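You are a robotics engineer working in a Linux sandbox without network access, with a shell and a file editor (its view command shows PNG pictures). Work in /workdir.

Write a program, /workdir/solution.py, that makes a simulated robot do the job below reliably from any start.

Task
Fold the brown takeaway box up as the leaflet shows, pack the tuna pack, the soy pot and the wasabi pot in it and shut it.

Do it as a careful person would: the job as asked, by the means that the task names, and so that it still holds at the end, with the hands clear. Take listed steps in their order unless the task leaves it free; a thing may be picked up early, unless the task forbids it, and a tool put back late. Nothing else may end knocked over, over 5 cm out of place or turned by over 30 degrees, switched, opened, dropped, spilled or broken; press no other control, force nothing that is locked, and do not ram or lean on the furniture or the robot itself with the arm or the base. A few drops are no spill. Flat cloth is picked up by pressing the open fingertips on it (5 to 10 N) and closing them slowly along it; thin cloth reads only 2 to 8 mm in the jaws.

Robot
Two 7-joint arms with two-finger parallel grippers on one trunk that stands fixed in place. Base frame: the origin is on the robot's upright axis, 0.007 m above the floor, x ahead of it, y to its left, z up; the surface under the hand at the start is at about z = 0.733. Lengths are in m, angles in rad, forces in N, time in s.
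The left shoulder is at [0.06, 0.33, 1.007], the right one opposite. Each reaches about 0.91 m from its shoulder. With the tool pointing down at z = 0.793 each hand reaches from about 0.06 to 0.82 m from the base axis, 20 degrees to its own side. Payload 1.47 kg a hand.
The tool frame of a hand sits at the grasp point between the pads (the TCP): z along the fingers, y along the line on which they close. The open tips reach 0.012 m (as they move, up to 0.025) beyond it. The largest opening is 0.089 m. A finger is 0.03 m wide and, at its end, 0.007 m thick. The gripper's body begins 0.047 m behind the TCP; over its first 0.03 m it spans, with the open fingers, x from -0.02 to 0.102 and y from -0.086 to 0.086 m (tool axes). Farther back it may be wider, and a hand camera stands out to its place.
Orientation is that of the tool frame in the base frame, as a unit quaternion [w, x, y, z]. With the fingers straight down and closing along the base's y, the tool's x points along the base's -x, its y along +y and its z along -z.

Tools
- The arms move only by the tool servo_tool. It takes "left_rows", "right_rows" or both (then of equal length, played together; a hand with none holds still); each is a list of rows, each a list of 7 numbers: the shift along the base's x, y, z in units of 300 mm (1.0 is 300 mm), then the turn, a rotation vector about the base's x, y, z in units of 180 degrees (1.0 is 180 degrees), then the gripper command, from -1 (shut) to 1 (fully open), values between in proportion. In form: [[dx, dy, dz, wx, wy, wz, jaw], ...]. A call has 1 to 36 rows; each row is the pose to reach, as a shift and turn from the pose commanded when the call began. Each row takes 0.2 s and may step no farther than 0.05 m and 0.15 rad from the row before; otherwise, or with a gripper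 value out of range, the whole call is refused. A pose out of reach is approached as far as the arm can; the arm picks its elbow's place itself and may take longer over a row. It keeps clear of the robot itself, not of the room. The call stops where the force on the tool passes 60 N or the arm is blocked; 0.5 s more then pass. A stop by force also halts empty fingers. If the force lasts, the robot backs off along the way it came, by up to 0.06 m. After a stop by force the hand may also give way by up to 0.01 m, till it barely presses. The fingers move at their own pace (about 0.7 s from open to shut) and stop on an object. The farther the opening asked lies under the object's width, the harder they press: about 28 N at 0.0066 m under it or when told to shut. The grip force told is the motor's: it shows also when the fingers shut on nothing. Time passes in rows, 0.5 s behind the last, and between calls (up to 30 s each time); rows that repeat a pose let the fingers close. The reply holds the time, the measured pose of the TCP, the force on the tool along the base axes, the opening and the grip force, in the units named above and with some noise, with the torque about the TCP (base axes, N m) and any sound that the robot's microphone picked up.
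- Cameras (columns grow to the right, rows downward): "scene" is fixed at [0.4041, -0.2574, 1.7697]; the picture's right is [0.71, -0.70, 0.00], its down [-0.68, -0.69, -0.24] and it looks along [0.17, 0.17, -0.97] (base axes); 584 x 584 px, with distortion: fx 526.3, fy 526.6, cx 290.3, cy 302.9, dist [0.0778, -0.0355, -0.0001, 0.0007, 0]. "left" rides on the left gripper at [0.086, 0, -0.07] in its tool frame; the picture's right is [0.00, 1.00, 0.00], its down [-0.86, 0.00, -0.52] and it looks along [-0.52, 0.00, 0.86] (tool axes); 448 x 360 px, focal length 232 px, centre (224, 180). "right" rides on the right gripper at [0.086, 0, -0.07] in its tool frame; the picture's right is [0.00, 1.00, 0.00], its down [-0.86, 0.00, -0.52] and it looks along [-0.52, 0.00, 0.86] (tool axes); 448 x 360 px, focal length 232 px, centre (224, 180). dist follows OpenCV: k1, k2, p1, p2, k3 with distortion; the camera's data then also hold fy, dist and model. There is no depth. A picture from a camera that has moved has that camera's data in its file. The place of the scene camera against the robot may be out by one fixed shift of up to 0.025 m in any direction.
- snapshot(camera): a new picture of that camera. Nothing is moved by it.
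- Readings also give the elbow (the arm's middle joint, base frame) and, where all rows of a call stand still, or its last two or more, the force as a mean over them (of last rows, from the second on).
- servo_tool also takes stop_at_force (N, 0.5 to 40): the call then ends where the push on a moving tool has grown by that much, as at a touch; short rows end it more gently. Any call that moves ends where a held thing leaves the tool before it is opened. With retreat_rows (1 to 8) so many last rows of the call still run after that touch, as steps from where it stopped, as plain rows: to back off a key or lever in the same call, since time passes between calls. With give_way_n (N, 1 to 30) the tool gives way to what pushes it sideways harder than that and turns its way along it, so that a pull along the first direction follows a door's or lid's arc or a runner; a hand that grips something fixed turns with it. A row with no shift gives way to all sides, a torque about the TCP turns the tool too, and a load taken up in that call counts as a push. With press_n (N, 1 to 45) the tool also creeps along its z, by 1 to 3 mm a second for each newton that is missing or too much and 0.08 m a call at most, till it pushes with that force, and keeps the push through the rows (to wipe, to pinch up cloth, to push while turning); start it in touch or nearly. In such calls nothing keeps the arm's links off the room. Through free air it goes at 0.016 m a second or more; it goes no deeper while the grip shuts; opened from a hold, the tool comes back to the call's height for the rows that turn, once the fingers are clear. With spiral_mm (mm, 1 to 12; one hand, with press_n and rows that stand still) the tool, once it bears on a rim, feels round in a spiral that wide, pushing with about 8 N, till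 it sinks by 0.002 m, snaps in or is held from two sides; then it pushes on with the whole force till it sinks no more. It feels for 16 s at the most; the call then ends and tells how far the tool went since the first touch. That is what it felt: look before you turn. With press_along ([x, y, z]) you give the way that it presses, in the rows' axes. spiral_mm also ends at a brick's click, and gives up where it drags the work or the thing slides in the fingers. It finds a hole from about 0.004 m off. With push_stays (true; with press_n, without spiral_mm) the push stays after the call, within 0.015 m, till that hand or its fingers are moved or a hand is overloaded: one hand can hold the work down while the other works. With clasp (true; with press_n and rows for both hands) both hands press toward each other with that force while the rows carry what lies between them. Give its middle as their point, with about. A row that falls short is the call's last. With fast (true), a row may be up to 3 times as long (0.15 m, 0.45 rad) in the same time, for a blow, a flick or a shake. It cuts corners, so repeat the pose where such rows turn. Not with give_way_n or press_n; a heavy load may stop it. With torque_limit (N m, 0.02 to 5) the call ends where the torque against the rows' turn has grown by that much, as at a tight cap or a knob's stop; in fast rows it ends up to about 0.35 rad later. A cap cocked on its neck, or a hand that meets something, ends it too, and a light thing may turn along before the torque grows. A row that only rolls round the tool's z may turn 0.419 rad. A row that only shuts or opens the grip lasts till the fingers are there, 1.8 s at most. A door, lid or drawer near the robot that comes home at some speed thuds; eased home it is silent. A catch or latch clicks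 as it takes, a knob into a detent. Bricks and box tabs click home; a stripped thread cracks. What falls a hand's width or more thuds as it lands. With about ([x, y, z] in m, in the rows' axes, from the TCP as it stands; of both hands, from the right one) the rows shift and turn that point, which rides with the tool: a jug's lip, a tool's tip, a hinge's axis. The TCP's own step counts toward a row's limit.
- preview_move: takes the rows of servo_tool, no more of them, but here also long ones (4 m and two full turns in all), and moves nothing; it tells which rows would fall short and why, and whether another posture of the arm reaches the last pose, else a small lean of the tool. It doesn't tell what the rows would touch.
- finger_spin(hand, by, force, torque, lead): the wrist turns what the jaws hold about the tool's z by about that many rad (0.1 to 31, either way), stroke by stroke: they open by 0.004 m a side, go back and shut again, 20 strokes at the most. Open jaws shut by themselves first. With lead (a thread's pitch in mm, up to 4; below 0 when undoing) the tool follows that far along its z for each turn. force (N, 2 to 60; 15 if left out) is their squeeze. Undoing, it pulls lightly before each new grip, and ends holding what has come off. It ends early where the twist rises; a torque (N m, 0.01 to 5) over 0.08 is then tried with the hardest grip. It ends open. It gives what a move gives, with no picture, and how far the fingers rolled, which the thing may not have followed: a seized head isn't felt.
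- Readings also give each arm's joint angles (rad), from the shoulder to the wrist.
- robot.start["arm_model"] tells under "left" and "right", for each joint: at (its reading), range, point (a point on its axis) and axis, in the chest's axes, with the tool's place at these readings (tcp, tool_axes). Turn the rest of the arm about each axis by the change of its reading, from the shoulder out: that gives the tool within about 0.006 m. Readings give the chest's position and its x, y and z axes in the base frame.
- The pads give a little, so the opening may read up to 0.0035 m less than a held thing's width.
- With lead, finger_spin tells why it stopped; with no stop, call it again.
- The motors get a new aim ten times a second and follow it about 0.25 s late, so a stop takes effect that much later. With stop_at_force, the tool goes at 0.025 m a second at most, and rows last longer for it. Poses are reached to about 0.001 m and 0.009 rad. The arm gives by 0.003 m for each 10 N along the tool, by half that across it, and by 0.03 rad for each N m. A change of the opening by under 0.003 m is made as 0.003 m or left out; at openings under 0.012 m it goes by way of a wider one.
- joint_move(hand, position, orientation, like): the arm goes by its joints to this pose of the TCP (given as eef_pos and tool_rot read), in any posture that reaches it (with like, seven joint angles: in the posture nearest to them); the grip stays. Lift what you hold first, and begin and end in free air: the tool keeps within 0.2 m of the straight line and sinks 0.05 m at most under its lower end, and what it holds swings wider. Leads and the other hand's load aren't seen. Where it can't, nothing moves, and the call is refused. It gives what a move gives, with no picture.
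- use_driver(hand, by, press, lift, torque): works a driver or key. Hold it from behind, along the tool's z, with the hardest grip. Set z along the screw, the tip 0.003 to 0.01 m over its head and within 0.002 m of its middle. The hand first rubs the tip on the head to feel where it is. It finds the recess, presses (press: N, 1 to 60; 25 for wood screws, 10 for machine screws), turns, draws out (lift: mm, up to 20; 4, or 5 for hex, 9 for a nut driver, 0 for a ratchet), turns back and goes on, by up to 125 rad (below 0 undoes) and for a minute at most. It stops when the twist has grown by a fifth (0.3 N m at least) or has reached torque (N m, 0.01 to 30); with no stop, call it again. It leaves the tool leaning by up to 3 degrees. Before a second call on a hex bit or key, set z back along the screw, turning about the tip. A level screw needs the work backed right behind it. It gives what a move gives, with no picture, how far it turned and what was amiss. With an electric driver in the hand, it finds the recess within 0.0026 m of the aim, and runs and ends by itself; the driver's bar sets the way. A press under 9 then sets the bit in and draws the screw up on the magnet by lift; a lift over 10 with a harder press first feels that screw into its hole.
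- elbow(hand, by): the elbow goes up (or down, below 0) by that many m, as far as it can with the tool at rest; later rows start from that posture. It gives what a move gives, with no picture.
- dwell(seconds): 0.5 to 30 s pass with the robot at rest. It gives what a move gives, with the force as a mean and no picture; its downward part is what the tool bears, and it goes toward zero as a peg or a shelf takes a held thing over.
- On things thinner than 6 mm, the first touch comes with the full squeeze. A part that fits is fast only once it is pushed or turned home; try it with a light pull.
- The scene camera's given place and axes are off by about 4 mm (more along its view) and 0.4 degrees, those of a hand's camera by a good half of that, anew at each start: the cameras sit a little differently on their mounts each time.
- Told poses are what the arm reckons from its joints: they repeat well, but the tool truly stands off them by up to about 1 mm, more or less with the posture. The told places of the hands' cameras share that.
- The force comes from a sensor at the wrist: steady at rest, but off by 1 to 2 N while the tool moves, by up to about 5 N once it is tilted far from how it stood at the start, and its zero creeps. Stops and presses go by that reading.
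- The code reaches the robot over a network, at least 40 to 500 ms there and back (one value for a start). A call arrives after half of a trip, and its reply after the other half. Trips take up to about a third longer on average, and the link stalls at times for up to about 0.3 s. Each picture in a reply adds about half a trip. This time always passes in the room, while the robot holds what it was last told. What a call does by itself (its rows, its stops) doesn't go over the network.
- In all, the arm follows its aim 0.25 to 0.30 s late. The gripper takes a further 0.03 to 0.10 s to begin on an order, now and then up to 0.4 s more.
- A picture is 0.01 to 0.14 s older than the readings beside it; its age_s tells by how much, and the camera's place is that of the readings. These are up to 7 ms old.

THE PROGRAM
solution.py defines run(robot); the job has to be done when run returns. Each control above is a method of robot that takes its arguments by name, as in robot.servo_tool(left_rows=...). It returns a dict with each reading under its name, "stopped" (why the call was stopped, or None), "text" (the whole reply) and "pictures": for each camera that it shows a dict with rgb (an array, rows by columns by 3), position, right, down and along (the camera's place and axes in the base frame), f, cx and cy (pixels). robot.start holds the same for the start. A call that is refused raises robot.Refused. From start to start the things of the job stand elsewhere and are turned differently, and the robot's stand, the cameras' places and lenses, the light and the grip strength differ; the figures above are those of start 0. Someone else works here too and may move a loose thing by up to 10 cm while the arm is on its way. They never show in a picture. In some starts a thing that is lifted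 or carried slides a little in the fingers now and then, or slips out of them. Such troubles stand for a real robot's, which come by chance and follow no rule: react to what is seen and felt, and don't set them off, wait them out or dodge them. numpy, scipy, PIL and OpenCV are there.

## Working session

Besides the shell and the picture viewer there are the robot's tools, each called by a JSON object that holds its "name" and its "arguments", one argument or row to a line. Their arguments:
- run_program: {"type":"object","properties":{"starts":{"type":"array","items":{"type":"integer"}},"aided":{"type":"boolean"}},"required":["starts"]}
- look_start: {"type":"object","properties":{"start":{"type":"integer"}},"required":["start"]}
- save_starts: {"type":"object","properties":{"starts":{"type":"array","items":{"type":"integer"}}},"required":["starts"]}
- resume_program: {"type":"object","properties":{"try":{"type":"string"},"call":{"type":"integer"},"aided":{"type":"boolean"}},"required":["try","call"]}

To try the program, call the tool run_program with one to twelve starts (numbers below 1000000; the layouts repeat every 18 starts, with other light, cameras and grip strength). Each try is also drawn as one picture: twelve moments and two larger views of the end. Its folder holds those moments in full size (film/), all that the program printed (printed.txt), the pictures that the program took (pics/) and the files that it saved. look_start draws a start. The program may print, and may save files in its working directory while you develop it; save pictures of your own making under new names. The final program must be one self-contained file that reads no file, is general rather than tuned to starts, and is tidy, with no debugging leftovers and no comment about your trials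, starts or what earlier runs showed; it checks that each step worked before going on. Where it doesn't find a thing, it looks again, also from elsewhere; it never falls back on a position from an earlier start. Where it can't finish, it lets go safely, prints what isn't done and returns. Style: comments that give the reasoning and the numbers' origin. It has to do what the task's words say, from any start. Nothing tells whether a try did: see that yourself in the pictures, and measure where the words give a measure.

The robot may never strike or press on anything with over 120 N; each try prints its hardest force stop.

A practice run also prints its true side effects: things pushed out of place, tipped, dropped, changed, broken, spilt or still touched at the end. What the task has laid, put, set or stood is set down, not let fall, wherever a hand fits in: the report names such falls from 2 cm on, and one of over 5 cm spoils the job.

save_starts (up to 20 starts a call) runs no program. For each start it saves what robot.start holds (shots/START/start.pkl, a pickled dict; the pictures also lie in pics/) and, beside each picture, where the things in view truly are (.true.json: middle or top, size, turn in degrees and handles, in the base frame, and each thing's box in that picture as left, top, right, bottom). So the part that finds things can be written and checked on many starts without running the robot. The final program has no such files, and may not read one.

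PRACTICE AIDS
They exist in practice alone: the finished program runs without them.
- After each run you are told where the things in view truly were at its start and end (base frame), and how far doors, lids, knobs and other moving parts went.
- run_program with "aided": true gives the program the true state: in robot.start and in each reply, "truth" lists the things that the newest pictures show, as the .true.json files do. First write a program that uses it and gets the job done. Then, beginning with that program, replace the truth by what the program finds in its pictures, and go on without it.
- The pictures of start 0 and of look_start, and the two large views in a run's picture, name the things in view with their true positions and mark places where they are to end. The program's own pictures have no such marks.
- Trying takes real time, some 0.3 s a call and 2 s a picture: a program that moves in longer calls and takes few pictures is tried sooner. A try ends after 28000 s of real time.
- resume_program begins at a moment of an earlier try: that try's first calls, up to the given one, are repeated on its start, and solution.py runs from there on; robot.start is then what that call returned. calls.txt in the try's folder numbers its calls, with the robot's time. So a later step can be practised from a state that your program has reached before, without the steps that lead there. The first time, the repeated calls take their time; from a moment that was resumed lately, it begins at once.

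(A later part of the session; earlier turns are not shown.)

{"name": "run_program", "arguments": {
  "starts": [4031,4032,4033,4034,4035,4036,4037,4038,4039,4040,4041,4042]
}}

```text
start 4031: the program ran to its end; ended at 840 s after 388 calls; force stops 0; side effects: none; picture: runs/091_start4031/film.png
truly, at the start (base frame, m): brown takeaway box middle [0.658, -0.194, 0.742], turned 135.0 degrees; tuna pack middle [0.718, 0.102, 0.754], turned 58.0 degrees; brown takeaway box inside top [0.656, -0.195, 0.743], turned 135.0 degrees; soy pot middle [0.657, 0.14, 0.754], turned 58.0 degrees; wasabi pot middle [0.594, 0.18, 0.754], turned 58.0 degrees; brown takeaway box right back ear middle [0.496, -0.197, 0.742], turned to 0.1 degrees (shut 90.0, open 0.0); brown takeaway box right lid wing middle [0.421, -0.286, 0.742], turned to 0.0 degrees (shut 90.0, open 0.0); order tray middle [0.657, 0.14, 0.744], turned 58.0 degrees; brown takeaway box right side middle [0.578, -0.114, 0.742], turned to 0.0 degrees (shut 90.0, open 0.0); brown takeaway box back wall middle [0.574, -0.276, 0.742], turned to 0.0 degrees (shut 90.0, open 0.0); brown takeaway box lid middle [0.495, -0.356, 0.742], turned to -0.0 degrees (shut 90.0, open 0.0); grinder nut middle [0.761, 0.366, 0.897], turned -103.0 degrees; brown takeaway box right front ear middle [0.662, -0.031, 0.742], turned to -0.0 degrees (shut 90.0, open 0.0); grinder head middle [0.761, 0.366, 0.868], turned -103.0 degrees; brown takeaway box lid flap middle [0.419, -0.431, 0.742], turned to 0.0 degrees (shut 90.0, open 0.0); grinder barrel middle [0.761, 0.366, 0.808], turned -103.0 degrees
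truly, at the end (base frame, m): brown takeaway box middle [0.513, -0.136, 0.742], turned -180.0 degrees; brown takeaway box inside top [0.513, -0.138, 0.743], turned -180.0 degrees; brown takeaway box wall top middle [0.513, -0.048, 0.793], turned to 94.3 degrees (shut 90.0, open 0.0); brown takeaway box front wall middle [0.513, -0.044, 0.768], turned to 89.5 degrees (shut 90.0, open 0.0); brown takeaway box inner wall middle [0.513, -0.052, 0.767], turned to 84.9 degrees (shut 90.0, open 0.0); order tray middle [0.657, 0.14, 0.744], turned 58.0 degrees; brown takeaway box back wall middle [0.514, -0.229, 0.768], turned to 87.7 degrees (shut 90.0, open 0.0); brown takeaway box left back ear middle [0.572, -0.224, 0.768], turned to 89.5 degrees (shut 90.0, open 0.0); brown takeaway box lid middle [0.513, -0.143, 0.79], turned to 94.5 degrees (shut 90.0, open 0.0); brown takeaway box left side middle [0.6, -0.136, 0.768], turned to 89.7 degrees (shut 90.0, open 0.0); brown takeaway box right side middle [0.427, -0.137, 0.768], turned to 89.7 degrees (shut 90.0, open 0.0); brown takeaway box left lid wing middle [0.593, -0.14, 0.77], turned to 95.7 degrees (shut 90.0, open 0.0); brown takeaway box right lid wing middle [0.431, -0.141, 0.77], turned to 87.9 degrees (shut 90.0, open 0.0); grinder head middle [0.761, 0.366, 0.868], turned -103.0 degrees; grinder nut middle [0.761, 0.366, 0.897], turned -103.0 degrees; grinder barrel middle [0.761, 0.366, 0.808], turned -103.0 degrees
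truly, parts that move: brown takeaway box right back ear turns from 90 (shut) to 0 (open) degrees: 0.1 at the start, -45.7 to 159.5 on the way, 89.7 at the end; brown takeaway box right lid wing turns from 90 (shut) to 0 (open) degrees: 0 at the start, -0.4 to 103 on the way, 87.9 at the end; brown takeaway box right side turns from 90 (shut) to 0 (open) degrees: 0 at the start, 0 to 151.1 on the way, 89.7 at the end; brown takeaway box back wall turns from 90 (shut) to 0 (open) degrees: 0 at the start, -0.4 to 90.6 on the way, 87.7 at the end; brown takeaway box lid turns from 90 (shut) to 0 (open) degrees: -0 at the start, -2.2 to 94.5 on the way, 94.5 at the end; brown takeaway box right front ear turns from 90 (shut) to 0 (open) degrees: -0 at the start, -45.8 to 141.1 on the way, 89.6 at the end; brown takeaway box lid flap turns from 90 (shut) to 0 (open) degrees: 0 at the start, -6 to 119.9 on the way, 85.3 at the end; brown takeaway box left lid wing turns from 90 (shut) to 0 (open) degrees: 0 at the start, 0 to 164 on the way, 95.7 at the end
The box is folded, packed and shut.

start 4032: the program ran to its end; ended at 870 s after 395 calls; force stops 0; side effects: none; picture: runs/091_start4032/film.png
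truly, at the start (base frame, m): brown takeaway box middle [0.651, -0.216, 0.735], turned 171.0 degrees; tuna pack middle [0.569, 0.059, 0.747], turned -7.0 degrees; brown takeaway box inside top [0.651, -0.218, 0.736], turned 171.0 degrees; soy pot middle [0.578, 0.136, 0.747], turned -7.0 degrees; wasabi pot middle [0.587, 0.215, 0.747], turned -7.0 degrees; grinder nut middle [0.561, 0.351, 0.896], turned -85.0 degrees; grinder head middle [0.561, 0.351, 0.866], turned -85.0 degrees; brown takeaway box right side middle [0.54, -0.199, 0.735], turned to 0.0 degrees (shut 90.0, open 0.0); brown takeaway box right back ear middle [0.522, -0.315, 0.735], turned to 0.1 degrees (shut 90.0, open 0.0); brown takeaway box right front ear middle [0.558, -0.083, 0.735], turned to -0.0 degrees (shut 90.0, open 0.0); grinder barrel middle [0.561, 0.351, 0.803], turned -85.0 degrees; order tray middle [0.578, 0.136, 0.737], turned -7.0 degrees; brown takeaway box back wall middle [0.633, -0.332, 0.735], turned to 0.0 degrees (shut 90.0, open 0.0); brown takeaway box right lid wing middle [0.515, -0.431, 0.735], turned to 0.0 degrees (shut 90.0, open 0.0); grinder foot middle [0.561, 0.351, 0.815], turned -85.0 degrees; brown takeaway box front wall middle [0.669, -0.1, 0.735], turned to 0.1 degrees (shut 90.0, open 0.0)
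truly, at the end (base frame, m): brown takeaway box middle [0.474, -0.143, 0.735], turned 180.0 degrees; brown takeaway box wall top middle [0.474, -0.054, 0.785], turned to 94.9 degrees (shut 90.0, open 0.0); brown takeaway box front wall middle [0.474, -0.051, 0.76], turned to 89.5 degrees (shut 90.0, open 0.0); brown takeaway box inner wall middle [0.474, -0.058, 0.76], turned to 84.3 degrees (shut 90.0, open 0.0); order tray middle [0.578, 0.136, 0.737], turned -7.0 degrees; brown takeaway box back wall middle [0.474, -0.235, 0.76], turned to 89.4 degrees (shut 90.0, open 0.0); brown takeaway box left back ear middle [0.532, -0.23, 0.76], turned to 92.7 degrees (shut 90.0, open 0.0); brown takeaway box lid middle [0.474, -0.148, 0.782], turned to 92.8 degrees (shut 90.0, open 0.0); brown takeaway box left lid wing middle [0.553, -0.146, 0.762], turned to 97.5 degrees (shut 90.0, open 0.0); brown takeaway box left side middle [0.56, -0.143, 0.76], turned to 90.0 degrees (shut 90.0, open 0.0); brown takeaway box right side middle [0.387, -0.143, 0.76], turned to 89.9 degrees (shut 90.0, open 0.0); grinder head middle [0.561, 0.351, 0.866], turned -85.0 degrees; grinder nut middle [0.561, 0.351, 0.896], turned -85.0 degrees; grinder barrel middle [0.561, 0.351, 0.803], turned -85.0 degrees; grinder foot middle [0.561, 0.351, 0.815], turned -85.0 degrees
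truly, parts that move: brown takeaway box right side turns from 90 (shut) to 0 (open) degrees: 0 at the start, 0 to 156.7 on the way, 89.9 at the end; brown takeaway box right back ear turns from 90 (shut) to 0 (open) degrees: 0.1 at the start, -64.5 to 159 on the way, 92.7 at the end; brown takeaway box right front ear turns from 90 (shut) to 0 (open) degrees: -0 at the start, -64.6 to 142 on the way, 89.6 at the end; brown takeaway box back wall turns from 90 (shut) to 0 (open) degrees: 0 at the start, -0.2 to 90.6 on the way, 89.4 at the end; brown takeaway box right lid wing turns from 90 (shut) to 0 (open) degrees: 0 at the start, -0.4 to 103 on the way, 88 at the end; brown takeaway box front wall turns from 90 (shut) to 0 (open) degrees: 0.1 at the start, -0.5 to 90.7 on the way, 89.5 at the end; brown takeaway box lid turns from 90 (shut) to 0 (open) degrees: -0 at the start, -1.9 to 92.8 on the way, 92.8 at the end; brown takeaway box left back ear turns from 90 (shut) to 0 (open) degrees: 0.1 at the start, -69 to 159 on the way, 92.7 at the end
The box is folded, packed and shut.

start 4033: the program ran to its end; ended at 858 s after 391 calls; force stops 0; side effects: none; picture: runs/091_start4033/film.png
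truly, at the start (base frame, m): brown takeaway box middle [0.523, -0.13, 0.746], turned 177.0 degrees; tuna pack middle [0.501, 0.191, 0.758], turned 39.0 degrees; brown takeaway box inside top [0.523, -0.132, 0.747], turned 177.0 degrees; soy pot middle [0.457, 0.244, 0.759], turned 39.0 degrees; wasabi pot middle [0.412, 0.3, 0.759], turned 39.0 degrees; grinder nut middle [0.415, 0.442, 0.911], turned -87.0 degrees; grinder head middle [0.415, 0.442, 0.88], turned -87.0 degrees; grinder barrel middle [0.415, 0.442, 0.816], turned -87.0 degrees; order tray middle [0.457, 0.244, 0.748], turned 39.0 degrees; brown takeaway box right side middle [0.411, -0.125, 0.746], turned to 0.0 degrees (shut 90.0, open 0.0); grinder foot middle [0.415, 0.442, 0.828], turned -87.0 degrees; brown takeaway box right back ear middle [0.406, -0.241, 0.746], turned to 0.1 degrees (shut 90.0, open 0.0); brown takeaway box right front ear middle [0.417, -0.007, 0.746], turned to -0.0 degrees (shut 90.0, open 0.0); brown takeaway box back wall middle [0.518, -0.247, 0.746], turned to 0.0 degrees (shut 90.0, open 0.0); brown takeaway box front wall middle [0.529, -0.013, 0.746], turned to 0.1 degrees (shut 90.0, open 0.0); brown takeaway box wall top middle [0.531, 0.016, 0.746], turned to 0.0 degrees (shut 90.0, open 0.0)
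truly, at the end (base frame, m): brown takeaway box middle [0.464, -0.14, 0.746], turned -180.0 degrees; brown takeaway box inside top [0.464, -0.142, 0.747], turned -180.0 degrees; brown takeaway box wall top middle [0.463, -0.052, 0.797], turned to 94.8 degrees (shut 90.0, open 0.0); brown takeaway box front wall middle [0.463, -0.049, 0.772], turned to 89.5 degrees (shut 90.0, open 0.0); brown takeaway box inner wall middle [0.463, -0.056, 0.771], turned to 84.3 degrees (shut 90.0, open 0.0); brown takeaway box back wall middle [0.464, -0.232, 0.772], turned to 89.6 degrees (shut 90.0, open 0.0); brown takeaway box left back ear middle [0.522, -0.227, 0.771], turned to 93.6 degrees (shut 90.0, open 0.0); order tray middle [0.457, 0.244, 0.748], turned 39.0 degrees; brown takeaway box lid middle [0.464, -0.146, 0.794], turned to 92.6 degrees (shut 90.0, open 0.0); brown takeaway box left lid wing middle [0.543, -0.143, 0.774], turned to 96.6 degrees (shut 90.0, open 0.0); brown takeaway box left side middle [0.55, -0.14, 0.772], turned to 90.0 degrees (shut 90.0, open 0.0); brown takeaway box right side middle [0.377, -0.141, 0.772], turned to 89.9 degrees (shut 90.0, open 0.0); brown takeaway box right lid wing middle [0.381, -0.143, 0.774], turned to 88.0 degrees (shut 90.0, open 0.0); box leaflet middle [0.802, 0.043, 0.877], turned -87.0 degrees; grinder head middle [0.415, 0.442, 0.88], turned -87.0 degrees; grinder barrel middle [0.415, 0.442, 0.816], turned -87.0 degrees
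truly, parts that move: brown takeaway box right side turns from 90 (shut) to 0 (open) degrees: 0 at the start, 0 to 155.1 on the way, 89.9 at the end; brown takeaway box right back ear turns from 90 (shut) to 0 (open) degrees: 0.1 at the start, -59.4 to 158.6 on the way, 92.5 at the end; brown takeaway box right front ear turns from 90 (shut) to 0 (open) degrees: -0 at the start, -59.5 to 139.7 on the way, 89.6 at the end; brown takeaway box back wall turns from 90 (shut) to 0 (open) degrees: 0 at the start, -0.1 to 90.6 on the way, 89.6 at the end; brown takeaway box front wall turns from 90 (shut) to 0 (open) degrees: 0.1 at the start, -0.2 to 90.9 on the way, 89.5 at the end; brown takeaway box wall top turns from 90 (shut) to 0 (open) degrees: 0 at the start, 0 to 97.3 on the way, 94.8 at the end; brown takeaway box left side turns from 90 (shut) to 0 (open) degrees: 0 at the start, 0 to 154.4 on the way, 90 at the end; brown takeaway box inner wall turns from 90 (shut) to 0 (open) degrees: 0 at the start, 0 to 99.8 on the way, 84.3 at the end
The box is folded, packed and shut.

start 4034: the program ran to its end; ended at 767 s after 390 calls; force stops 0; side effects: none; picture: runs/091_start4034/film.png
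truly, at the start (base frame, m): brown takeaway box middle [0.525, -0.243, 0.745], turned 120.0 degrees; tuna pack middle [0.475, 0.22, 0.757], turned -129.0 degrees; brown takeaway box inside top [0.524, -0.244, 0.746], turned 120.0 degrees; soy pot middle [0.532, 0.174, 0.758], turned -129.0 degrees; wasabi pot middle [0.593, 0.126, 0.758], turned -129.0 degrees; brown takeaway box left side middle [0.581, -0.341, 0.745], turned to 0.0 degrees (shut 90.0, open 0.0); brown takeaway box back wall middle [0.423, -0.301, 0.745], turned to 0.0 degrees (shut 90.0, open 0.0); brown takeaway box left back ear middle [0.479, -0.398, 0.745], turned to 0.1 degrees (shut 90.0, open 0.0); brown takeaway box front wall middle [0.627, -0.185, 0.745], turned to 0.1 degrees (shut 90.0, open 0.0); brown takeaway box right side middle [0.47, -0.146, 0.745], turned to 0.0 degrees (shut 90.0, open 0.0); brown takeaway box left front ear middle [0.683, -0.282, 0.745], turned to -0.0 degrees (shut 90.0, open 0.0); brown takeaway box right back ear middle [0.368, -0.204, 0.745], turned to 0.1 degrees (shut 90.0, open 0.0); order tray middle [0.532, 0.174, 0.747], turned -129.0 degrees; brown takeaway box wall top middle [0.652, -0.171, 0.745], turned to 0.0 degrees (shut 90.0, open 0.0); brown takeaway box lid middle [0.326, -0.357, 0.745], turned to -0.0 degrees (shut 90.0, open 0.0); brown takeaway box left lid wing middle [0.374, -0.447, 0.745], turned to 0.0 degrees (shut 90.0, open 0.0)
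truly, at the end (base frame, m): brown takeaway box middle [0.472, -0.136, 0.745], turned -180.0 degrees; brown takeaway box inside top [0.472, -0.138, 0.746], turned -180.0 degrees; brown takeaway box wall top middle [0.472, -0.048, 0.796], turned to 94.2 degrees (shut 90.0, open 0.0); brown takeaway box front wall middle [0.472, -0.044, 0.77], turned to 89.5 degrees (shut 90.0, open 0.0); brown takeaway box inner wall middle [0.472, -0.052, 0.77], turned to 85.0 degrees (shut 90.0, open 0.0); brown takeaway box lid flap middle [0.472, -0.056, 0.768], turned to 85.3 degrees (shut 90.0, open 0.0); order tray middle [0.532, 0.174, 0.747], turned -129.0 degrees; brown takeaway box back wall middle [0.473, -0.229, 0.77], turned to 87.7 degrees (shut 90.0, open 0.0); brown takeaway box left back ear middle [0.531, -0.224, 0.77], turned to 89.5 degrees (shut 90.0, open 0.0); brown takeaway box lid middle [0.472, -0.143, 0.792], turned to 94.5 degrees (shut 90.0, open 0.0); brown takeaway box left side middle [0.559, -0.136, 0.77], turned to 89.7 degrees (shut 90.0, open 0.0); brown takeaway box right side middle [0.386, -0.137, 0.77], turned to 89.7 degrees (shut 90.0, open 0.0); brown takeaway box left lid wing middle [0.553, -0.14, 0.772], turned to 94.5 degrees (shut 90.0, open 0.0); brown takeaway box right lid wing middle [0.39, -0.141, 0.772], turned to 87.9 degrees (shut 90.0, open 0.0); grinder head middle [0.593, 0.416, 0.876], turned -97.0 degrees; grinder nut middle [0.593, 0.416, 0.906], turned -97.0 degrees
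truly, parts that move: brown takeaway box left side turns from 90 (shut) to 0 (open) degrees: 0 at the start, 0 to 147.5 on the way, 89.7 at the end; brown takeaway box back wall turns from 90 (shut) to 0 (open) degrees: 0 at the start, 0 to 90.6 on the way, 87.7 at the end; brown takeaway box left back ear turns from 90 (shut) to 0 (open) degrees: 0.1 at the start, -29.8 to 159.6 on the way, 89.5 at the end; brown takeaway box front wall turns from 90 (shut) to 0 (open) degrees: 0.1 at the start, -0.4 to 91.5 on the way, 89.5 at the end; brown takeaway box right side turns from 90 (shut) to 0 (open) degrees: 0 at the start, 0 to 149.1 on the way, 89.7 at the end; brown takeaway box left front ear turns from 90 (shut) to 0 (open) degrees: -0 at the start, -29.9 to 140.5 on the way, 89.6 at the end; brown takeaway box right back ear turns from 90 (shut) to 0 (open) degrees: 0.1 at the start, -38.1 to 155.1 on the way, 89.5 at the end; brown takeaway box wall top turns from 90 (shut) to 0 (open) degrees: 0 at the start, 0 to 97.7 on the way, 94.2 at the end
The box is folded, packed and shut.

start 4035: the program ran to its end; ended at 783 s after 391 calls; force stops 0; side effects: none; picture: runs/091_start4035/film.png
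truly, at the start (base frame, m): brown takeaway box middle [0.624, -0.213, 0.733], turned 170.0 degrees; tuna pack middle [0.55, 0.186, 0.745], turned 154.0 degrees; brown takeaway box inside top [0.624, -0.215, 0.734], turned 170.0 degrees; soy pot middle [0.516, 0.118, 0.747], turned 154.0 degrees; wasabi pot middle [0.482, 0.047, 0.747], turned 154.0 degrees; grinder nut middle [0.486, 0.323, 0.886], turned -83.0 degrees; grinder head middle [0.486, 0.323, 0.857], turned -83.0 degrees; grinder barrel middle [0.486, 0.323, 0.798], turned -83.0 degrees; grinder foot middle [0.486, 0.323, 0.809], turned -83.0 degrees; order tray middle [0.516, 0.118, 0.735], turned 154.0 degrees; brown takeaway box right side middle [0.514, -0.194, 0.733], turned to -0.0 degrees (shut 90.0, open 0.0); brown takeaway box right back ear middle [0.494, -0.309, 0.733], turned to 0.1 degrees (shut 90.0, open 0.0); brown takeaway box right front ear middle [0.534, -0.078, 0.733], turned to 0.0 degrees (shut 90.0, open 0.0); brown takeaway box back wall middle [0.605, -0.329, 0.733], turned to 0.1 degrees (shut 90.0, open 0.0); worn burr middle [0.392, 0.438, 0.744], turned -83.0 degrees; brown takeaway box front wall middle [0.644, -0.097, 0.733], turned to 0.1 degrees (shut 90.0, open 0.0)
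truly, at the end (base frame, m): brown takeaway box middle [0.465, -0.164, 0.733], turned -180.0 degrees; brown takeaway box inside top [0.465, -0.165, 0.734], turned -180.0 degrees; brown takeaway box wall top middle [0.465, -0.075, 0.784], turned to 94.6 degrees (shut 90.0, open 0.0); order tray middle [0.516, 0.118, 0.735], turned 154.0 degrees; brown takeaway box front wall middle [0.465, -0.072, 0.759], turned to 89.5 degrees (shut 90.0, open 0.0); brown takeaway box inner wall middle [0.465, -0.079, 0.758], turned to 84.5 degrees (shut 90.0, open 0.0); brown takeaway box lid flap middle [0.465, -0.083, 0.757], turned to 88.1 degrees (shut 90.0, open 0.0); brown takeaway box back wall middle [0.466, -0.255, 0.759], turned to 90.0 degrees (shut 90.0, open 0.0); brown takeaway box left back ear middle [0.524, -0.25, 0.759], turned to 93.6 degrees (shut 90.0, open 0.0); brown takeaway box lid middle [0.465, -0.169, 0.781], turned to 92.1 degrees (shut 90.0, open 0.0); brown takeaway box right lid wing middle [0.382, -0.167, 0.761], turned to 87.9 degrees (shut 90.0, open 0.0); brown takeaway box left lid wing middle [0.545, -0.166, 0.761], turned to 96.1 degrees (shut 90.0, open 0.0); brown takeaway box left side middle [0.552, -0.163, 0.759], turned to 89.8 degrees (shut 90.0, open 0.0); brown takeaway box right side middle [0.378, -0.164, 0.759], turned to 89.7 degrees (shut 90.0, open 0.0); worn burr middle [0.392, 0.438, 0.744], turned -83.0 degrees; spares dish middle [0.392, 0.438, 0.737], turned -83.0 degrees
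truly, parts that move: brown takeaway box right side turns from 90 (shut) to 0 (open) degrees: -0 at the start, -0 to 154.4 on the way, 89.7 at the end; brown takeaway box right back ear turns from 90 (shut) to 0 (open) degrees: 0.1 at the start, -57.1 to 157.5 on the way, 91.7 at the end; brown takeaway box right front ear turns from 90 (shut) to 0 (open) degrees: 0 at the start, -57.1 to 141.9 on the way, 89.6 at the end; brown takeaway box back wall turns from 90 (shut) to 0 (open) degrees: 0.1 at the start, -3.1 to 90.6 on the way, 90 at the end; brown takeaway box front wall turns from 90 (shut) to 0 (open) degrees: 0.1 at the start, -0.5 to 90.9 on the way, 89.5 at the end; brown takeaway box right lid wing turns from 90 (shut) to 0 (open) degrees: 0 at the start, -0.4 to 103.1 on the way, 87.9 at the end; brown takeaway box lid turns from 90 (shut) to 0 (open) degrees: -0.1 at the start, -2.2 to 92.1 on the way, 92.1 at the end; brown takeaway box left back ear turns from 90 (shut) to 0 (open) degrees: 0.1 at the start, -55.3 to 161.3 on the way, 93.6 at the end
The box is folded, packed and shut.

start 4036: the program ran to its end; ended at 842 s after 394 calls; force stops 0; side effects: none; picture: runs/091_start4036/film.png
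truly, at the start (base frame, m): brown takeaway box middle [0.472, -0.328, 0.741], turned 141.0 degrees; tuna pack middle [0.615, 0.114, 0.754], turned 121.0 degrees; brown takeaway box inside top [0.47, -0.329, 0.742], turned 141.0 degrees; soy pot middle [0.555, 0.078, 0.753], turned 121.0 degrees; wasabi pot middle [0.493, 0.041, 0.753], turned 121.0 degrees; grinder nut middle [0.551, 0.285, 0.902], turned -99.0 degrees; grinder head middle [0.551, 0.285, 0.872], turned -99.0 degrees; brown takeaway box left side middle [0.559, -0.398, 0.741], turned to -0.0 degrees (shut 90.0, open 0.0); brown takeaway box front wall middle [0.545, -0.236, 0.741], turned to 0.1 degrees (shut 90.0, open 0.0); brown takeaway box left front ear middle [0.632, -0.306, 0.741], turned to 0.0 degrees (shut 90.0, open 0.0); brown takeaway box wall top middle [0.563, -0.214, 0.741], turned to 0.0 degrees (shut 90.0, open 0.0); brown takeaway box back wall middle [0.398, -0.419, 0.741], turned to 0.1 degrees (shut 90.0, open 0.0); brown takeaway box right side middle [0.384, -0.257, 0.741], turned to -0.0 degrees (shut 90.0, open 0.0); order tray middle [0.555, 0.078, 0.743], turned 121.0 degrees; brown takeaway box left back ear middle [0.486, -0.489, 0.741], turned to 0.1 degrees (shut 90.0, open 0.0); brown takeaway box inner wall middle [0.581, -0.192, 0.741], turned to 0.0 degrees (shut 90.0, open 0.0)
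truly, at the end (base frame, m): brown takeaway box middle [0.467, -0.18, 0.741], turned 180.0 degrees; brown takeaway box wall top middle [0.467, -0.091, 0.791], turned to 94.1 degrees (shut 90.0, open 0.0); brown takeaway box front wall middle [0.467, -0.088, 0.766], turned to 89.5 degrees (shut 90.0, open 0.0); order tray middle [0.555, 0.078, 0.743], turned 121.0 degrees; brown takeaway box inner wall middle [0.467, -0.095, 0.766], turned to 85.1 degrees (shut 90.0, open 0.0); brown takeaway box lid flap middle [0.467, -0.1, 0.765], turned to 85.6 degrees (shut 90.0, open 0.0); brown takeaway box back wall middle [0.466, -0.272, 0.766], turned to 87.7 degrees (shut 90.0, open 0.0); brown takeaway box left back ear middle [0.524, -0.269, 0.766], turned to 89.6 degrees (shut 90.0, open 0.0); brown takeaway box lid middle [0.467, -0.187, 0.789], turned to 94.2 degrees (shut 90.0, open 0.0); brown takeaway box right lid wing middle [0.384, -0.184, 0.769], turned to 87.9 degrees (shut 90.0, open 0.0); brown takeaway box left lid wing middle [0.547, -0.185, 0.769], turned to 95.0 degrees (shut 90.0, open 0.0); brown takeaway box right side middle [0.38, -0.179, 0.766], turned to 89.7 degrees (shut 90.0, open 0.0); brown takeaway box left side middle [0.553, -0.18, 0.766], turned to 89.7 degrees (shut 90.0, open 0.0); grinder barrel middle [0.551, 0.285, 0.809], turned -99.0 degrees; grinder foot middle [0.551, 0.285, 0.821], turned -99.0 degrees; box leaflet middle [0.845, -0.186, 0.872], turned -99.0 degrees
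truly, parts that move: brown takeaway box left side turns from 90 (shut) to 0 (open) degrees: -0 at the start, -0 to 150 on the way, 89.7 at the end; brown takeaway box front wall turns from 90 (shut) to 0 (open) degrees: 0.1 at the start, -0.1 to 91.6 on the way, 89.5 at the end; brown takeaway box left front ear turns from 90 (shut) to 0 (open) degrees: 0 at the start, -39.9 to 140 on the way, 89.6 at the end; brown takeaway box wall top turns from 90 (shut) to 0 (open) degrees: 0 at the start, 0 to 97.7 on the way, 94.1 at the end; brown takeaway box back wall turns from 90 (shut) to 0 (open) degrees: 0.1 at the start, 0 to 90.6 on the way, 87.7 at the end; brown takeaway box right side turns from 90 (shut) to 0 (open) degrees: -0 at the start, -0 to 151.7 on the way, 89.7 at the end; brown takeaway box left back ear turns from 90 (shut) to 0 (open) degrees: 0.1 at the start, -39.9 to 159.3 on the way, 89.6 at the end; brown takeaway box inner wall turns from 90 (shut) to 0 (open) degrees: 0 at the start, 0 to 109.4 on the way, 85.1 at the end
The box is folded, packed and shut.

start 4037: the program ran to its end; ended at 851 s after 389 calls; force stops 0; side effects: none; picture: runs/091_start4037/film.png
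truly, at the start (base frame, m): brown takeaway box middle [0.553, -0.114, 0.751], turned -152.0 degrees; tuna pack middle [0.662, 0.31, 0.763], turned 132.0 degrees; brown takeaway box inside top [0.554, -0.115, 0.753], turned -152.0 degrees; soy pot middle [0.609, 0.262, 0.763], turned 132.0 degrees; wasabi pot middle [0.554, 0.212, 0.763], turned 132.0 degrees; brown takeaway box right side middle [0.454, -0.167, 0.751], turned to 0.0 degrees (shut 90.0, open 0.0); brown takeaway box right front ear middle [0.399, -0.064, 0.751], turned to -0.0 degrees (shut 90.0, open 0.0); brown takeaway box right back ear middle [0.51, -0.27, 0.751], turned to 0.1 degrees (shut 90.0, open 0.0); brown takeaway box front wall middle [0.497, -0.011, 0.751], turned to 0.1 degrees (shut 90.0, open 0.0); grinder nut middle [0.519, 0.488, 0.903], turned -83.0 degrees; brown takeaway box wall top middle [0.483, 0.015, 0.751], turned to 0.0 degrees (shut 90.0, open 0.0); brown takeaway box back wall middle [0.609, -0.217, 0.751], turned to 0.0 degrees (shut 90.0, open 0.0); brown takeaway box inner wall middle [0.47, 0.04, 0.751], turned to 0.0 degrees (shut 90.0, open 0.0); grinder head middle [0.519, 0.488, 0.875], turned -83.0 degrees; brown takeaway box left side middle [0.652, -0.06, 0.751], turned to 0.0 degrees (shut 90.0, open 0.0); brown takeaway box right lid wing middle [0.574, -0.367, 0.751], turned to 0.0 degrees (shut 90.0, open 0.0)
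truly, at the end (base frame, m): brown takeaway box middle [0.464, -0.139, 0.751], turned 178.0 degrees; brown takeaway box inside top [0.464, -0.141, 0.753], turned 178.0 degrees; brown takeaway box wall top middle [0.466, -0.051, 0.802], turned to 94.3 degrees (shut 90.0, open 0.0); brown takeaway box front wall middle [0.466, -0.048, 0.777], turned to 89.5 degrees (shut 90.0, open 0.0); brown takeaway box inner wall middle [0.466, -0.055, 0.776], turned to 84.9 degrees (shut 90.0, open 0.0); brown takeaway box lid flap middle [0.466, -0.059, 0.775], turned to 85.5 degrees (shut 90.0, open 0.0); brown takeaway box back wall middle [0.461, -0.232, 0.777], turned to 87.8 degrees (shut 90.0, open 0.0); brown takeaway box left back ear middle [0.519, -0.229, 0.777], turned to 90.9 degrees (shut 90.0, open 0.0); brown takeaway box lid middle [0.463, -0.146, 0.799], turned to 94.3 degrees (shut 90.0, open 0.0); brown takeaway box left lid wing middle [0.543, -0.146, 0.779], turned to 95.9 degrees (shut 90.0, open 0.0); brown takeaway box right lid wing middle [0.381, -0.141, 0.779], turned to 87.9 degrees (shut 90.0, open 0.0); brown takeaway box right side middle [0.377, -0.137, 0.777], turned to 89.7 degrees (shut 90.0, open 0.0); brown takeaway box left side middle [0.55, -0.142, 0.777], turned to 89.7 degrees (shut 90.0, open 0.0); order tray middle [0.609, 0.262, 0.753], turned 132.0 degrees; grinder head middle [0.519, 0.488, 0.875], turned -83.0 degrees; grinder nut middle [0.519, 0.488, 0.903], turned -83.0 degrees
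truly, parts that move: brown takeaway box right side turns from 90 (shut) to 0 (open) degrees: 0 at the start, 0 to 150.6 on the way, 89.7 at the end; brown takeaway box right front ear turns from 90 (shut) to 0 (open) degrees: -0 at the start, -44 to 140.1 on the way, 89.6 at the end; brown takeaway box right back ear turns from 90 (shut) to 0 (open) degrees: 0.1 at the start, -43.9 to 156.6 on the way, 90.6 at the end; brown takeaway box front wall turns from 90 (shut) to 0 (open) degrees: 0.1 at the start, -0.6 to 91.5 on the way, 89.5 at the end; brown takeaway box wall top turns from 90 (shut) to 0 (open) degrees: 0 at the start, 0 to 97.6 on the way, 94.3 at the end; brown takeaway box back wall turns from 90 (shut) to 0 (open) degrees: 0 at the start, 0 to 90.6 on the way, 87.8 at the end; brown takeaway box inner wall turns from 90 (shut) to 0 (open) degrees: 0 at the start, 0 to 100.6 on the way, 84.9 at the end; brown takeaway box left side turns from 90 (shut) to 0 (open) degrees: 0 at the start, 0 to 150.8 on the way, 89.7 at the end
The box is folded, packed and shut.

start 4038: the program ran to its end; ended at 847 s after 425 calls; force stops 0; side effects: none; picture: runs/091_start4038/film.png
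truly, at the start (base frame, m): brown takeaway box middle [0.517, -0.226, 0.734], turned -176.0 degrees; tuna pack middle [0.454, 0.145, 0.747], turned -59.0 degrees; brown takeaway box inside top [0.517, -0.228, 0.735], turned -176.0 degrees; soy pot middle [0.517, 0.183, 0.747], turned -59.0 degrees; wasabi pot middle [0.583, 0.222, 0.747], turned -59.0 degrees; grinder nut middle [0.543, 0.395, 0.896], turned -93.0 degrees; grinder head middle [0.543, 0.395, 0.866], turned -93.0 degrees; order tray middle [0.517, 0.183, 0.736], turned -59.0 degrees; grinder barrel middle [0.543, 0.395, 0.803], turned -93.0 degrees; brown takeaway box right side middle [0.405, -0.234, 0.734], turned to 0.0 degrees (shut 90.0, open 0.0); brown takeaway box right front ear middle [0.397, -0.117, 0.734], turned to -0.0 degrees (shut 90.0, open 0.0); brown takeaway box front wall middle [0.509, -0.109, 0.734], turned to 0.1 degrees (shut 90.0, open 0.0); brown takeaway box right back ear middle [0.414, -0.351, 0.734], turned to 0.1 degrees (shut 90.0, open 0.0); brown takeaway box wall top middle [0.507, -0.081, 0.734], turned to 0.0 degrees (shut 90.0, open 0.0); brown takeaway box inner wall middle [0.504, -0.052, 0.734], turned to 0.0 degrees (shut 90.0, open 0.0); grinder foot middle [0.543, 0.395, 0.815], turned -93.0 degrees
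truly, at the end (base frame, m): brown takeaway box middle [0.462, -0.142, 0.734], turned 180.0 degrees; brown takeaway box inside top [0.462, -0.143, 0.735], turned 180.0 degrees; brown takeaway box wall top middle [0.462, -0.053, 0.785], turned to 94.9 degrees (shut 90.0, open 0.0); brown takeaway box front wall middle [0.462, -0.05, 0.76], turned to 89.5 degrees (shut 90.0, open 0.0); brown takeaway box inner wall middle [0.462, -0.057, 0.759], turned to 84.3 degrees (shut 90.0, open 0.0); brown takeaway box lid flap middle [0.462, -0.061, 0.757], turned to 87.5 degrees (shut 90.0, open 0.0); order tray middle [0.517, 0.183, 0.736], turned -59.0 degrees; brown takeaway box back wall middle [0.462, -0.233, 0.76], turned to 89.6 degrees (shut 90.0, open 0.0); brown takeaway box left back ear middle [0.52, -0.228, 0.759], turned to 93.4 degrees (shut 90.0, open 0.0); brown takeaway box lid middle [0.462, -0.147, 0.782], turned to 92.6 degrees (shut 90.0, open 0.0); brown takeaway box left lid wing middle [0.542, -0.144, 0.762], turned to 93.9 degrees (shut 90.0, open 0.0); brown takeaway box right lid wing middle [0.379, -0.144, 0.762], turned to 88.0 degrees (shut 90.0, open 0.0); brown takeaway box right side middle [0.375, -0.142, 0.76], turned to 89.9 degrees (shut 90.0, open 0.0); brown takeaway box left side middle [0.548, -0.142, 0.76], turned to 89.8 degrees (shut 90.0, open 0.0); grinder head middle [0.543, 0.395, 0.866], turned -93.0 degrees; grinder nut middle [0.543, 0.395, 0.896], turned -93.0 degrees
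truly, parts that move: brown takeaway box right side turns from 90 (shut) to 0 (open) degrees: 0 at the start, 0 to 154 on the way, 89.9 at the end; brown takeaway box right front ear turns from 90 (shut) to 0 (open) degrees: -0 at the start, -56.4 to 141 on the way, 89.6 at the end; brown takeaway box front wall turns from 90 (shut) to 0 (open) degrees: 0.1 at the start, -0.2 to 91.3 on the way, 89.5 at the end; brown takeaway box right back ear turns from 90 (shut) to 0 (open) degrees: 0.1 at the start, -56.3 to 159 on the way, 92.5 at the end; brown takeaway box wall top turns from 90 (shut) to 0 (open) degrees: 0 at the start, 0 to 97.3 on the way, 94.9 at the end; brown takeaway box inner wall turns from 90 (shut) to 0 (open) degrees: 0 at the start, 0 to 100.2 on the way, 84.3 at the end; brown takeaway box back wall turns from 90 (shut) to 0 (open) degrees: 0 at the start, -0.2 to 90.6 on the way, 89.6 at the end; brown takeaway box left back ear turns from 90 (shut) to 0 (open) degrees: 0.1 at the start, -31.9 to 160.8 on the way, 93.4 at the end
Trouble: the near side did not come up
The box is folded, packed and shut.

start 4039: the program ran to its end; ended at 784 s after 387 calls; force stops 0; side effects: none; picture: runs/091_start4039/film.png
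truly, at the start (base frame, m): brown takeaway box middle [0.594, -0.25, 0.737], turned 162.0 degrees; tuna pack middle [0.487, 0.045, 0.749], turned 14.0 degrees; brown takeaway box inside top [0.594, -0.252, 0.739], turned 162.0 degrees; soy pot middle [0.47, 0.118, 0.75], turned 14.0 degrees; wasabi pot middle [0.451, 0.195, 0.75], turned 14.0 degrees; grinder nut middle [0.522, 0.342, 0.887], turned -88.0 degrees; grinder head middle [0.522, 0.342, 0.859], turned -88.0 degrees; order tray middle [0.47, 0.118, 0.74], turned 14.0 degrees; grinder barrel middle [0.522, 0.342, 0.801], turned -88.0 degrees; grinder foot middle [0.522, 0.342, 0.812], turned -88.0 degrees; brown takeaway box right side middle [0.487, -0.216, 0.737], turned to -0.0 degrees (shut 90.0, open 0.0); brown takeaway box right back ear middle [0.452, -0.328, 0.738], turned to 0.1 degrees (shut 90.0, open 0.0); brown takeaway box right front ear middle [0.523, -0.104, 0.738], turned to 0.0 degrees (shut 90.0, open 0.0); brown takeaway box back wall middle [0.559, -0.362, 0.738], turned to 0.1 degrees (shut 90.0, open 0.0); brown takeaway box right lid wing middle [0.427, -0.441, 0.738], turned to 0.0 degrees (shut 90.0, open 0.0); brown takeaway box inner wall middle [0.647, -0.084, 0.738], turned to 0.0 degrees (shut 90.0, open 0.0)
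truly, at the end (base frame, m): brown takeaway box middle [0.464, -0.143, 0.737], turned 179.0 degrees; brown takeaway box inside top [0.464, -0.145, 0.739], turned 179.0 degrees; order tray middle [0.47, 0.118, 0.74], turned 14.0 degrees; brown takeaway box wall top middle [0.465, -0.055, 0.788], turned to 94.1 degrees (shut 90.0, open 0.0); brown takeaway box front wall middle [0.465, -0.052, 0.763], turned to 89.5 degrees (shut 90.0, open 0.0); brown takeaway box inner wall middle [0.465, -0.059, 0.763], turned to 85.1 degrees (shut 90.0, open 0.0); brown takeaway box back wall middle [0.462, -0.236, 0.763], turned to 88.5 degrees (shut 90.0, open 0.0); brown takeaway box left back ear middle [0.52, -0.231, 0.763], turned to 93.3 degrees (shut 90.0, open 0.0); brown takeaway box lid middle [0.464, -0.15, 0.786], turned to 93.2 degrees (shut 90.0, open 0.0); brown takeaway box right side middle [0.377, -0.142, 0.763], turned to 89.7 degrees (shut 90.0, open 0.0); brown takeaway box right lid wing middle [0.381, -0.146, 0.766], turned to 87.9 degrees (shut 90.0, open 0.0); brown takeaway box left lid wing middle [0.544, -0.148, 0.766], turned to 94.2 degrees (shut 90.0, open 0.0); brown takeaway box left side middle [0.55, -0.145, 0.763], turned to 89.7 degrees (shut 90.0, open 0.0); worn burr middle [0.437, 0.464, 0.749], turned -88.0 degrees; spares dish middle [0.437, 0.464, 0.742], turned -88.0 degrees; scrap dish middle [0.587, 0.47, 0.742], turned -88.0 degrees
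truly, parts that move: brown takeaway box right side turns from 90 (shut) to 0 (open) degrees: -0 at the start, -0 to 150.1 on the way, 89.7 at the end; brown takeaway box right back ear turns from 90 (shut) to 0 (open) degrees: 0.1 at the start, -41.9 to 158 on the way, 91.9 at the end; brown takeaway box right front ear turns from 90 (shut) to 0 (open) degrees: 0 at the start, -42 to 137.9 on the way, 89.6 at the end; brown takeaway box back wall turns from 90 (shut) to 0 (open) degrees: 0.1 at the start, 0 to 90.6 on the way, 88.5 at the end; brown takeaway box right lid wing turns from 90 (shut) to 0 (open) degrees: 0 at the start, -0.3 to 102.7 on the way, 87.9 at the end; brown takeaway box inner wall turns from 90 (shut) to 0 (open) degrees: 0 at the start, 0 to 108.6 on the way, 85.1 at the end; brown takeaway box front wall turns from 90 (shut) to 0 (open) degrees: 0.1 at the start, -0.2 to 91.8 on the way, 89.5 at the end; brown takeaway box lid turns from 90 (shut) to 0 (open) degrees: -0.1 at the start, -3 to 93.2 on the way, 93.2 at the end
The box is folded, packed and shut.

start 4040: the program ran to its end; ended at 756 s after 391 calls; force stops 0; side effects: none; picture: runs/091_start4040/film.png
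truly, at the start (base frame, m): brown takeaway box middle [0.608, -0.201, 0.751], turned -175.0 degrees; tuna pack middle [0.591, 0.202, 0.763], turned -154.0 degrees; brown takeaway box inside top [0.608, -0.203, 0.752], turned -175.0 degrees; soy pot middle [0.622, 0.138, 0.764], turned -154.0 degrees; wasabi pot middle [0.654, 0.071, 0.764], turned -154.0 degrees; brown takeaway box right side middle [0.497, -0.212, 0.751], turned to 0.0 degrees (shut 90.0, open 0.0); brown takeaway box right front ear middle [0.486, -0.095, 0.751], turned to -0.0 degrees (shut 90.0, open 0.0); brown takeaway box right back ear middle [0.508, -0.328, 0.751], turned to 0.1 degrees (shut 90.0, open 0.0); order tray middle [0.622, 0.138, 0.753], turned -154.0 degrees; brown takeaway box front wall middle [0.597, -0.084, 0.751], turned to 0.1 degrees (shut 90.0, open 0.0); brown takeaway box wall top middle [0.595, -0.056, 0.751], turned to 0.0 degrees (shut 90.0, open 0.0); brown takeaway box inner wall middle [0.592, -0.027, 0.751], turned to 0.0 degrees (shut 90.0, open 0.0); grinder nut middle [0.711, 0.317, 0.902], turned -98.0 degrees; brown takeaway box back wall middle [0.619, -0.318, 0.751], turned to 0.0 degrees (shut 90.0, open 0.0); grinder head middle [0.711, 0.317, 0.874], turned -98.0 degrees; grinder barrel middle [0.711, 0.317, 0.815], turned -98.0 degrees
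truly, at the end (base frame, m): brown takeaway box middle [0.513, -0.134, 0.751], turned 178.0 degrees; brown takeaway box inside top [0.513, -0.136, 0.752], turned 178.0 degrees; brown takeaway box wall top middle [0.516, -0.046, 0.802], turned to 94.8 degrees (shut 90.0, open 0.0); brown takeaway box front wall middle [0.516, -0.043, 0.776], turned to 89.5 degrees (shut 90.0, open 0.0); brown takeaway box inner wall middle [0.516, -0.05, 0.776], turned to 84.3 degrees (shut 90.0, open 0.0); brown takeaway box lid flap middle [0.516, -0.053, 0.774], turned to 88.1 degrees (shut 90.0, open 0.0); order tray middle [0.622, 0.138, 0.753], turned -154.0 degrees; brown takeaway box back wall middle [0.509, -0.226, 0.776], turned to 90.1 degrees (shut 90.0, open 0.0); brown takeaway box left back ear middle [0.568, -0.222, 0.776], turned to 94.5 degrees (shut 90.0, open 0.0); brown takeaway box lid middle [0.513, -0.139, 0.798], turned to 92.1 degrees (shut 90.0, open 0.0); brown takeaway box right lid wing middle [0.43, -0.134, 0.778], turned to 88.0 degrees (shut 90.0, open 0.0); brown takeaway box right side middle [0.426, -0.131, 0.776], turned to 89.9 degrees (shut 90.0, open 0.0); brown takeaway box left lid wing middle [0.593, -0.14, 0.778], turned to 94.8 degrees (shut 90.0, open 0.0); brown takeaway box left side middle [0.599, -0.137, 0.776], turned to 89.9 degrees (shut 90.0, open 0.0); grinder head middle [0.711, 0.317, 0.874], turned -98.0 degrees; grinder nut middle [0.711, 0.317, 0.902], turned -98.0 degrees
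truly, parts that move: brown takeaway box right side turns from 90 (shut) to 0 (open) degrees: 0 at the start, 0 to 152.7 on the way, 89.9 at the end; brown takeaway box right front ear turns from 90 (shut) to 0 (open) degrees: -0 at the start, -51.6 to 140 on the way, 89.6 at the end; brown takeaway box right back ear turns from 90 (shut) to 0 (open) degrees: 0.1 at the start, -51.6 to 158.2 on the way, 92.1 at the end; brown takeaway box front wall turns from 90 (shut) to 0 (open) degrees: 0.1 at the start, -0.2 to 91.2 on the way, 89.5 at the end; brown takeaway box wall top turns from 90 (shut) to 0 (open) degrees: 0 at the start, 0 to 97.5 on the way, 94.8 at the end; brown takeaway box inner wall turns from 90 (shut) to 0 (open) degrees: 0 at the start, 0 to 109.1 on the way, 84.3 at the end; brown takeaway box back wall turns from 90 (shut) to 0 (open) degrees: 0 at the start, 0 to 90.6 on the way, 90.1 at the end; brown takeaway box right lid wing turns from 90 (shut) to 0 (open) degrees: 0 at the start, -0.2 to 103.4 on the way, 88 at the end
The box is folded, packed and shut.

start 4041: the program ran to its end; ended at 902 s after 459 calls; force stops 3, the hardest at 84 N; side effects: none; picture: runs/091_start4041/film.png
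truly, at the start (base frame, m): brown takeaway box middle [0.513, -0.206, 0.75], turned 149.0 degrees; tuna pack middle [0.718, 0.115, 0.763], turned 69.0 degrees; brown takeaway box inside top [0.512, -0.208, 0.751], turned 149.0 degrees; soy pot middle [0.654, 0.14, 0.764], turned 69.0 degrees; wasabi pot middle [0.589, 0.166, 0.764], turned 69.0 degrees; brown takeaway box right back ear middle [0.356, -0.248, 0.75], turned to 0.1 degrees (shut 90.0, open 0.0); brown takeaway box right side middle [0.417, -0.148, 0.75], turned to 0.0 degrees (shut 90.0, open 0.0); brown takeaway box back wall middle [0.452, -0.307, 0.75], turned to 0.0 degrees (shut 90.0, open 0.0); grinder nut middle [0.571, 0.386, 0.914], turned -91.0 degrees; worn burr middle [0.494, 0.512, 0.762], turned -91.0 degrees; grinder head middle [0.571, 0.386, 0.884], turned -91.0 degrees; spares dish middle [0.494, 0.512, 0.754], turned -91.0 degrees; brown takeaway box right lid wing middle [0.305, -0.353, 0.75], turned to 0.0 degrees (shut 90.0, open 0.0); brown takeaway box right front ear middle [0.477, -0.048, 0.75], turned to -0.0 degrees (shut 90.0, open 0.0); brown takeaway box lid middle [0.394, -0.403, 0.75], turned to -0.0 degrees (shut 90.0, open 0.0); brown takeaway box front wall middle [0.573, -0.106, 0.75], turned to 0.1 degrees (shut 90.0, open 0.0)
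truly, at the end (base frame, m): brown takeaway box middle [0.461, -0.134, 0.75], turned 180.0 degrees; brown takeaway box wall top middle [0.461, -0.045, 0.801], turned to 94.7 degrees (shut 90.0, open 0.0); brown takeaway box front wall middle [0.461, -0.042, 0.775], turned to 89.5 degrees (shut 90.0, open 0.0); brown takeaway box inner wall middle [0.461, -0.049, 0.775], turned to 84.4 degrees (shut 90.0, open 0.0); brown takeaway box lid flap middle [0.461, -0.053, 0.774], turned to 87.2 degrees (shut 90.0, open 0.0); brown takeaway box back wall middle [0.461, -0.226, 0.775], turned to 89.2 degrees (shut 90.0, open 0.0); brown takeaway box left back ear middle [0.519, -0.221, 0.775], turned to 92.1 degrees (shut 90.0, open 0.0); brown takeaway box lid middle [0.461, -0.14, 0.798], turned to 92.9 degrees (shut 90.0, open 0.0); order tray middle [0.654, 0.14, 0.752], turned 69.0 degrees; brown takeaway box left lid wing middle [0.541, -0.137, 0.778], turned to 95.9 degrees (shut 90.0, open 0.0); brown takeaway box left side middle [0.547, -0.134, 0.775], turned to 89.8 degrees (shut 90.0, open 0.0); brown takeaway box right side middle [0.374, -0.134, 0.775], turned to 89.8 degrees (shut 90.0, open 0.0); brown takeaway box right lid wing middle [0.378, -0.137, 0.778], turned to 87.9 degrees (shut 90.0, open 0.0); grinder head middle [0.571, 0.386, 0.884], turned -91.0 degrees; grinder nut middle [0.571, 0.386, 0.914], turned -91.0 degrees; grinder barrel middle [0.571, 0.386, 0.82], turned -91.0 degrees
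truly, parts that move: brown takeaway box right back ear turns from 90 (shut) to 0 (open) degrees: 0.1 at the start, -59.1 to 157.9 on the way, 92 at the end; brown takeaway box right side turns from 90 (shut) to 0 (open) degrees: 0 at the start, 0 to 155 on the way, 89.8 at the end; brown takeaway box back wall turns from 90 (shut) to 0 (open) degrees: 0 at the start, -3.1 to 90.6 on the way, 89.2 at the end; brown takeaway box right lid wing turns from 90 (shut) to 0 (open) degrees: 0 at the start, 0 to 103.1 on the way, 87.9 at the end; brown takeaway box right front ear turns from 90 (shut) to 0 (open) degrees: -0 at the start, -59.2 to 140.6 on the way, 89.6 at the end; brown takeaway box lid turns from 90 (shut) to 0 (open) degrees: -0 at the start, -1.8 to 92.9 on the way, 92.9 at the end; brown takeaway box front wall turns from 90 (shut) to 0 (open) degrees: 0.1 at the start, -0.3 to 91.2 on the way, 89.5 at the end; brown takeaway box left back ear turns from 90 (shut) to 0 (open) degrees: 0.1 at the start, -34.5 to 158.3 on the way, 92.1 at the end
Trouble: stopped in row 11 (right hand): the force on the tool passed its limit at 63 N (the readings are from after the stop); the commanded pose is now the measured one
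Trouble: stopped in row 7 (right hand): the force on the tool passed its limit at 69 N (the readings are from after the stop); the commanded pose is now the measured one
Trouble: stopped in row 6 (right hand): the force on the tool passed its limit at 84 N (the readings are from after the stop); the commanded pose is now the measured one
The box is folded, packed and shut.

start 4042: the program ran to its end; ended at 888 s after 435 calls; force stops 0; side effects: none; picture: runs/091_start4042/film.png
truly, at the start (base frame, m): brown takeaway box middle [0.492, -0.196, 0.746], turned -180.0 degrees; tuna pack middle [0.492, 0.07, 0.759], turned 14.0 degrees; brown takeaway box inside top [0.492, -0.198, 0.747], turned -180.0 degrees; soy pot middle [0.476, 0.136, 0.759], turned 14.0 degrees; wasabi pot middle [0.459, 0.204, 0.759], turned 14.0 degrees; grinder nut middle [0.461, 0.352, 0.902], turned -87.0 degrees; grinder head middle [0.461, 0.352, 0.873], turned -87.0 degrees; grinder barrel middle [0.461, 0.352, 0.812], turned -87.0 degrees; order tray middle [0.476, 0.136, 0.748], turned 14.0 degrees; grinder foot middle [0.461, 0.352, 0.824], turned -87.0 degrees; brown takeaway box right side middle [0.38, -0.196, 0.746], turned to 0.0 degrees (shut 90.0, open 0.0); brown takeaway box right back ear middle [0.381, -0.313, 0.746], turned to 0.1 degrees (shut 90.0, open 0.0); brown takeaway box right front ear middle [0.38, -0.079, 0.746], turned to -0.0 degrees (shut 90.0, open 0.0); brown takeaway box back wall middle [0.493, -0.314, 0.746], turned to 0.0 degrees (shut 90.0, open 0.0); brown takeaway box inner wall middle [0.492, -0.022, 0.746], turned to 0.0 degrees (shut 90.0, open 0.0); brown takeaway box front wall middle [0.492, -0.079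, 0.746], turned to 0.1 degrees (shut 90.0, open 0.0)
truly, at the end (base frame, m): brown takeaway box middle [0.465, -0.135, 0.746], turned -180.0 degrees; brown takeaway box inside top [0.465, -0.136, 0.747], turned -180.0 degrees; order tray middle [0.476, 0.136, 0.748], turned 14.0 degrees; brown takeaway box wall top middle [0.465, -0.046, 0.797], turned to 94.9 degrees (shut 90.0, open 0.0); brown takeaway box front wall middle [0.465, -0.043, 0.772], turned to 89.5 degrees (shut 90.0, open 0.0); brown takeaway box inner wall middle [0.465, -0.05, 0.771], turned to 84.3 degrees (shut 90.0, open 0.0); brown takeaway box back wall middle [0.465, -0.227, 0.771], turned to 88.4 degrees (shut 90.0, open 0.0); brown takeaway box left back ear middle [0.523, -0.222, 0.771], turned to 92.7 degrees (shut 90.0, open 0.0); brown takeaway box lid middle [0.465, -0.141, 0.793], turned to 93.8 degrees (shut 90.0, open 0.0); brown takeaway box left side middle [0.552, -0.135, 0.771], turned to 89.8 degrees (shut 90.0, open 0.0); brown takeaway box right side middle [0.379, -0.135, 0.771], turned to 89.9 degrees (shut 90.0, open 0.0); brown takeaway box left lid wing middle [0.545, -0.138, 0.774], turned to 96.4 degrees (shut 90.0, open 0.0); brown takeaway box right lid wing middle [0.383, -0.139, 0.773], turned to 88.0 degrees (shut 90.0, open 0.0); grinder foot middle [0.461, 0.352, 0.824], turned -87.0 degrees; box leaflet middle [0.847, -0.048, 0.877], turned -87.0 degrees; worn burr middle [0.374, 0.472, 0.757], turned -87.0 degrees
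truly, parts that move: brown takeaway box right side turns from 90 (shut) to 0 (open) degrees: 0 at the start, 0 to 153.7 on the way, 89.9 at the end; brown takeaway box right back ear turns from 90 (shut) to 0 (open) degrees: 0.1 at the start, -55.5 to 158.5 on the way, 92.3 at the end; brown takeaway box right front ear turns from 90 (shut) to 0 (open) degrees: -0 at the start, -55.5 to 140.3 on the way, 89.6 at the end; brown takeaway box back wall turns from 90 (shut) to 0 (open) degrees: 0 at the start, 0 to 90.6 on the way, 88.4 at the end; brown takeaway box inner wall turns from 90 (shut) to 0 (open) degrees: 0 at the start, 0 to 100.2 on the way, 84.3 at the end; brown takeaway box front wall turns from 90 (shut) to 0 (open) degrees: 0.1 at the start, -0.4 to 91.2 on the way, 89.5 at the end; brown takeaway box wall top turns from 90 (shut) to 0 (open) degrees: 0 at the start, 0 to 97.5 on the way, 94.9 at the end; brown takeaway box left back ear turns from 90 (shut) to 0 (open) degrees: 0.1 at the start, -39.4 to 159.3 on the way, 92.7 at the end
Trouble: the near side did not come up
The wasabi pot is not in the hand; looking for it again.
The box is folded, packed and shut.
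```

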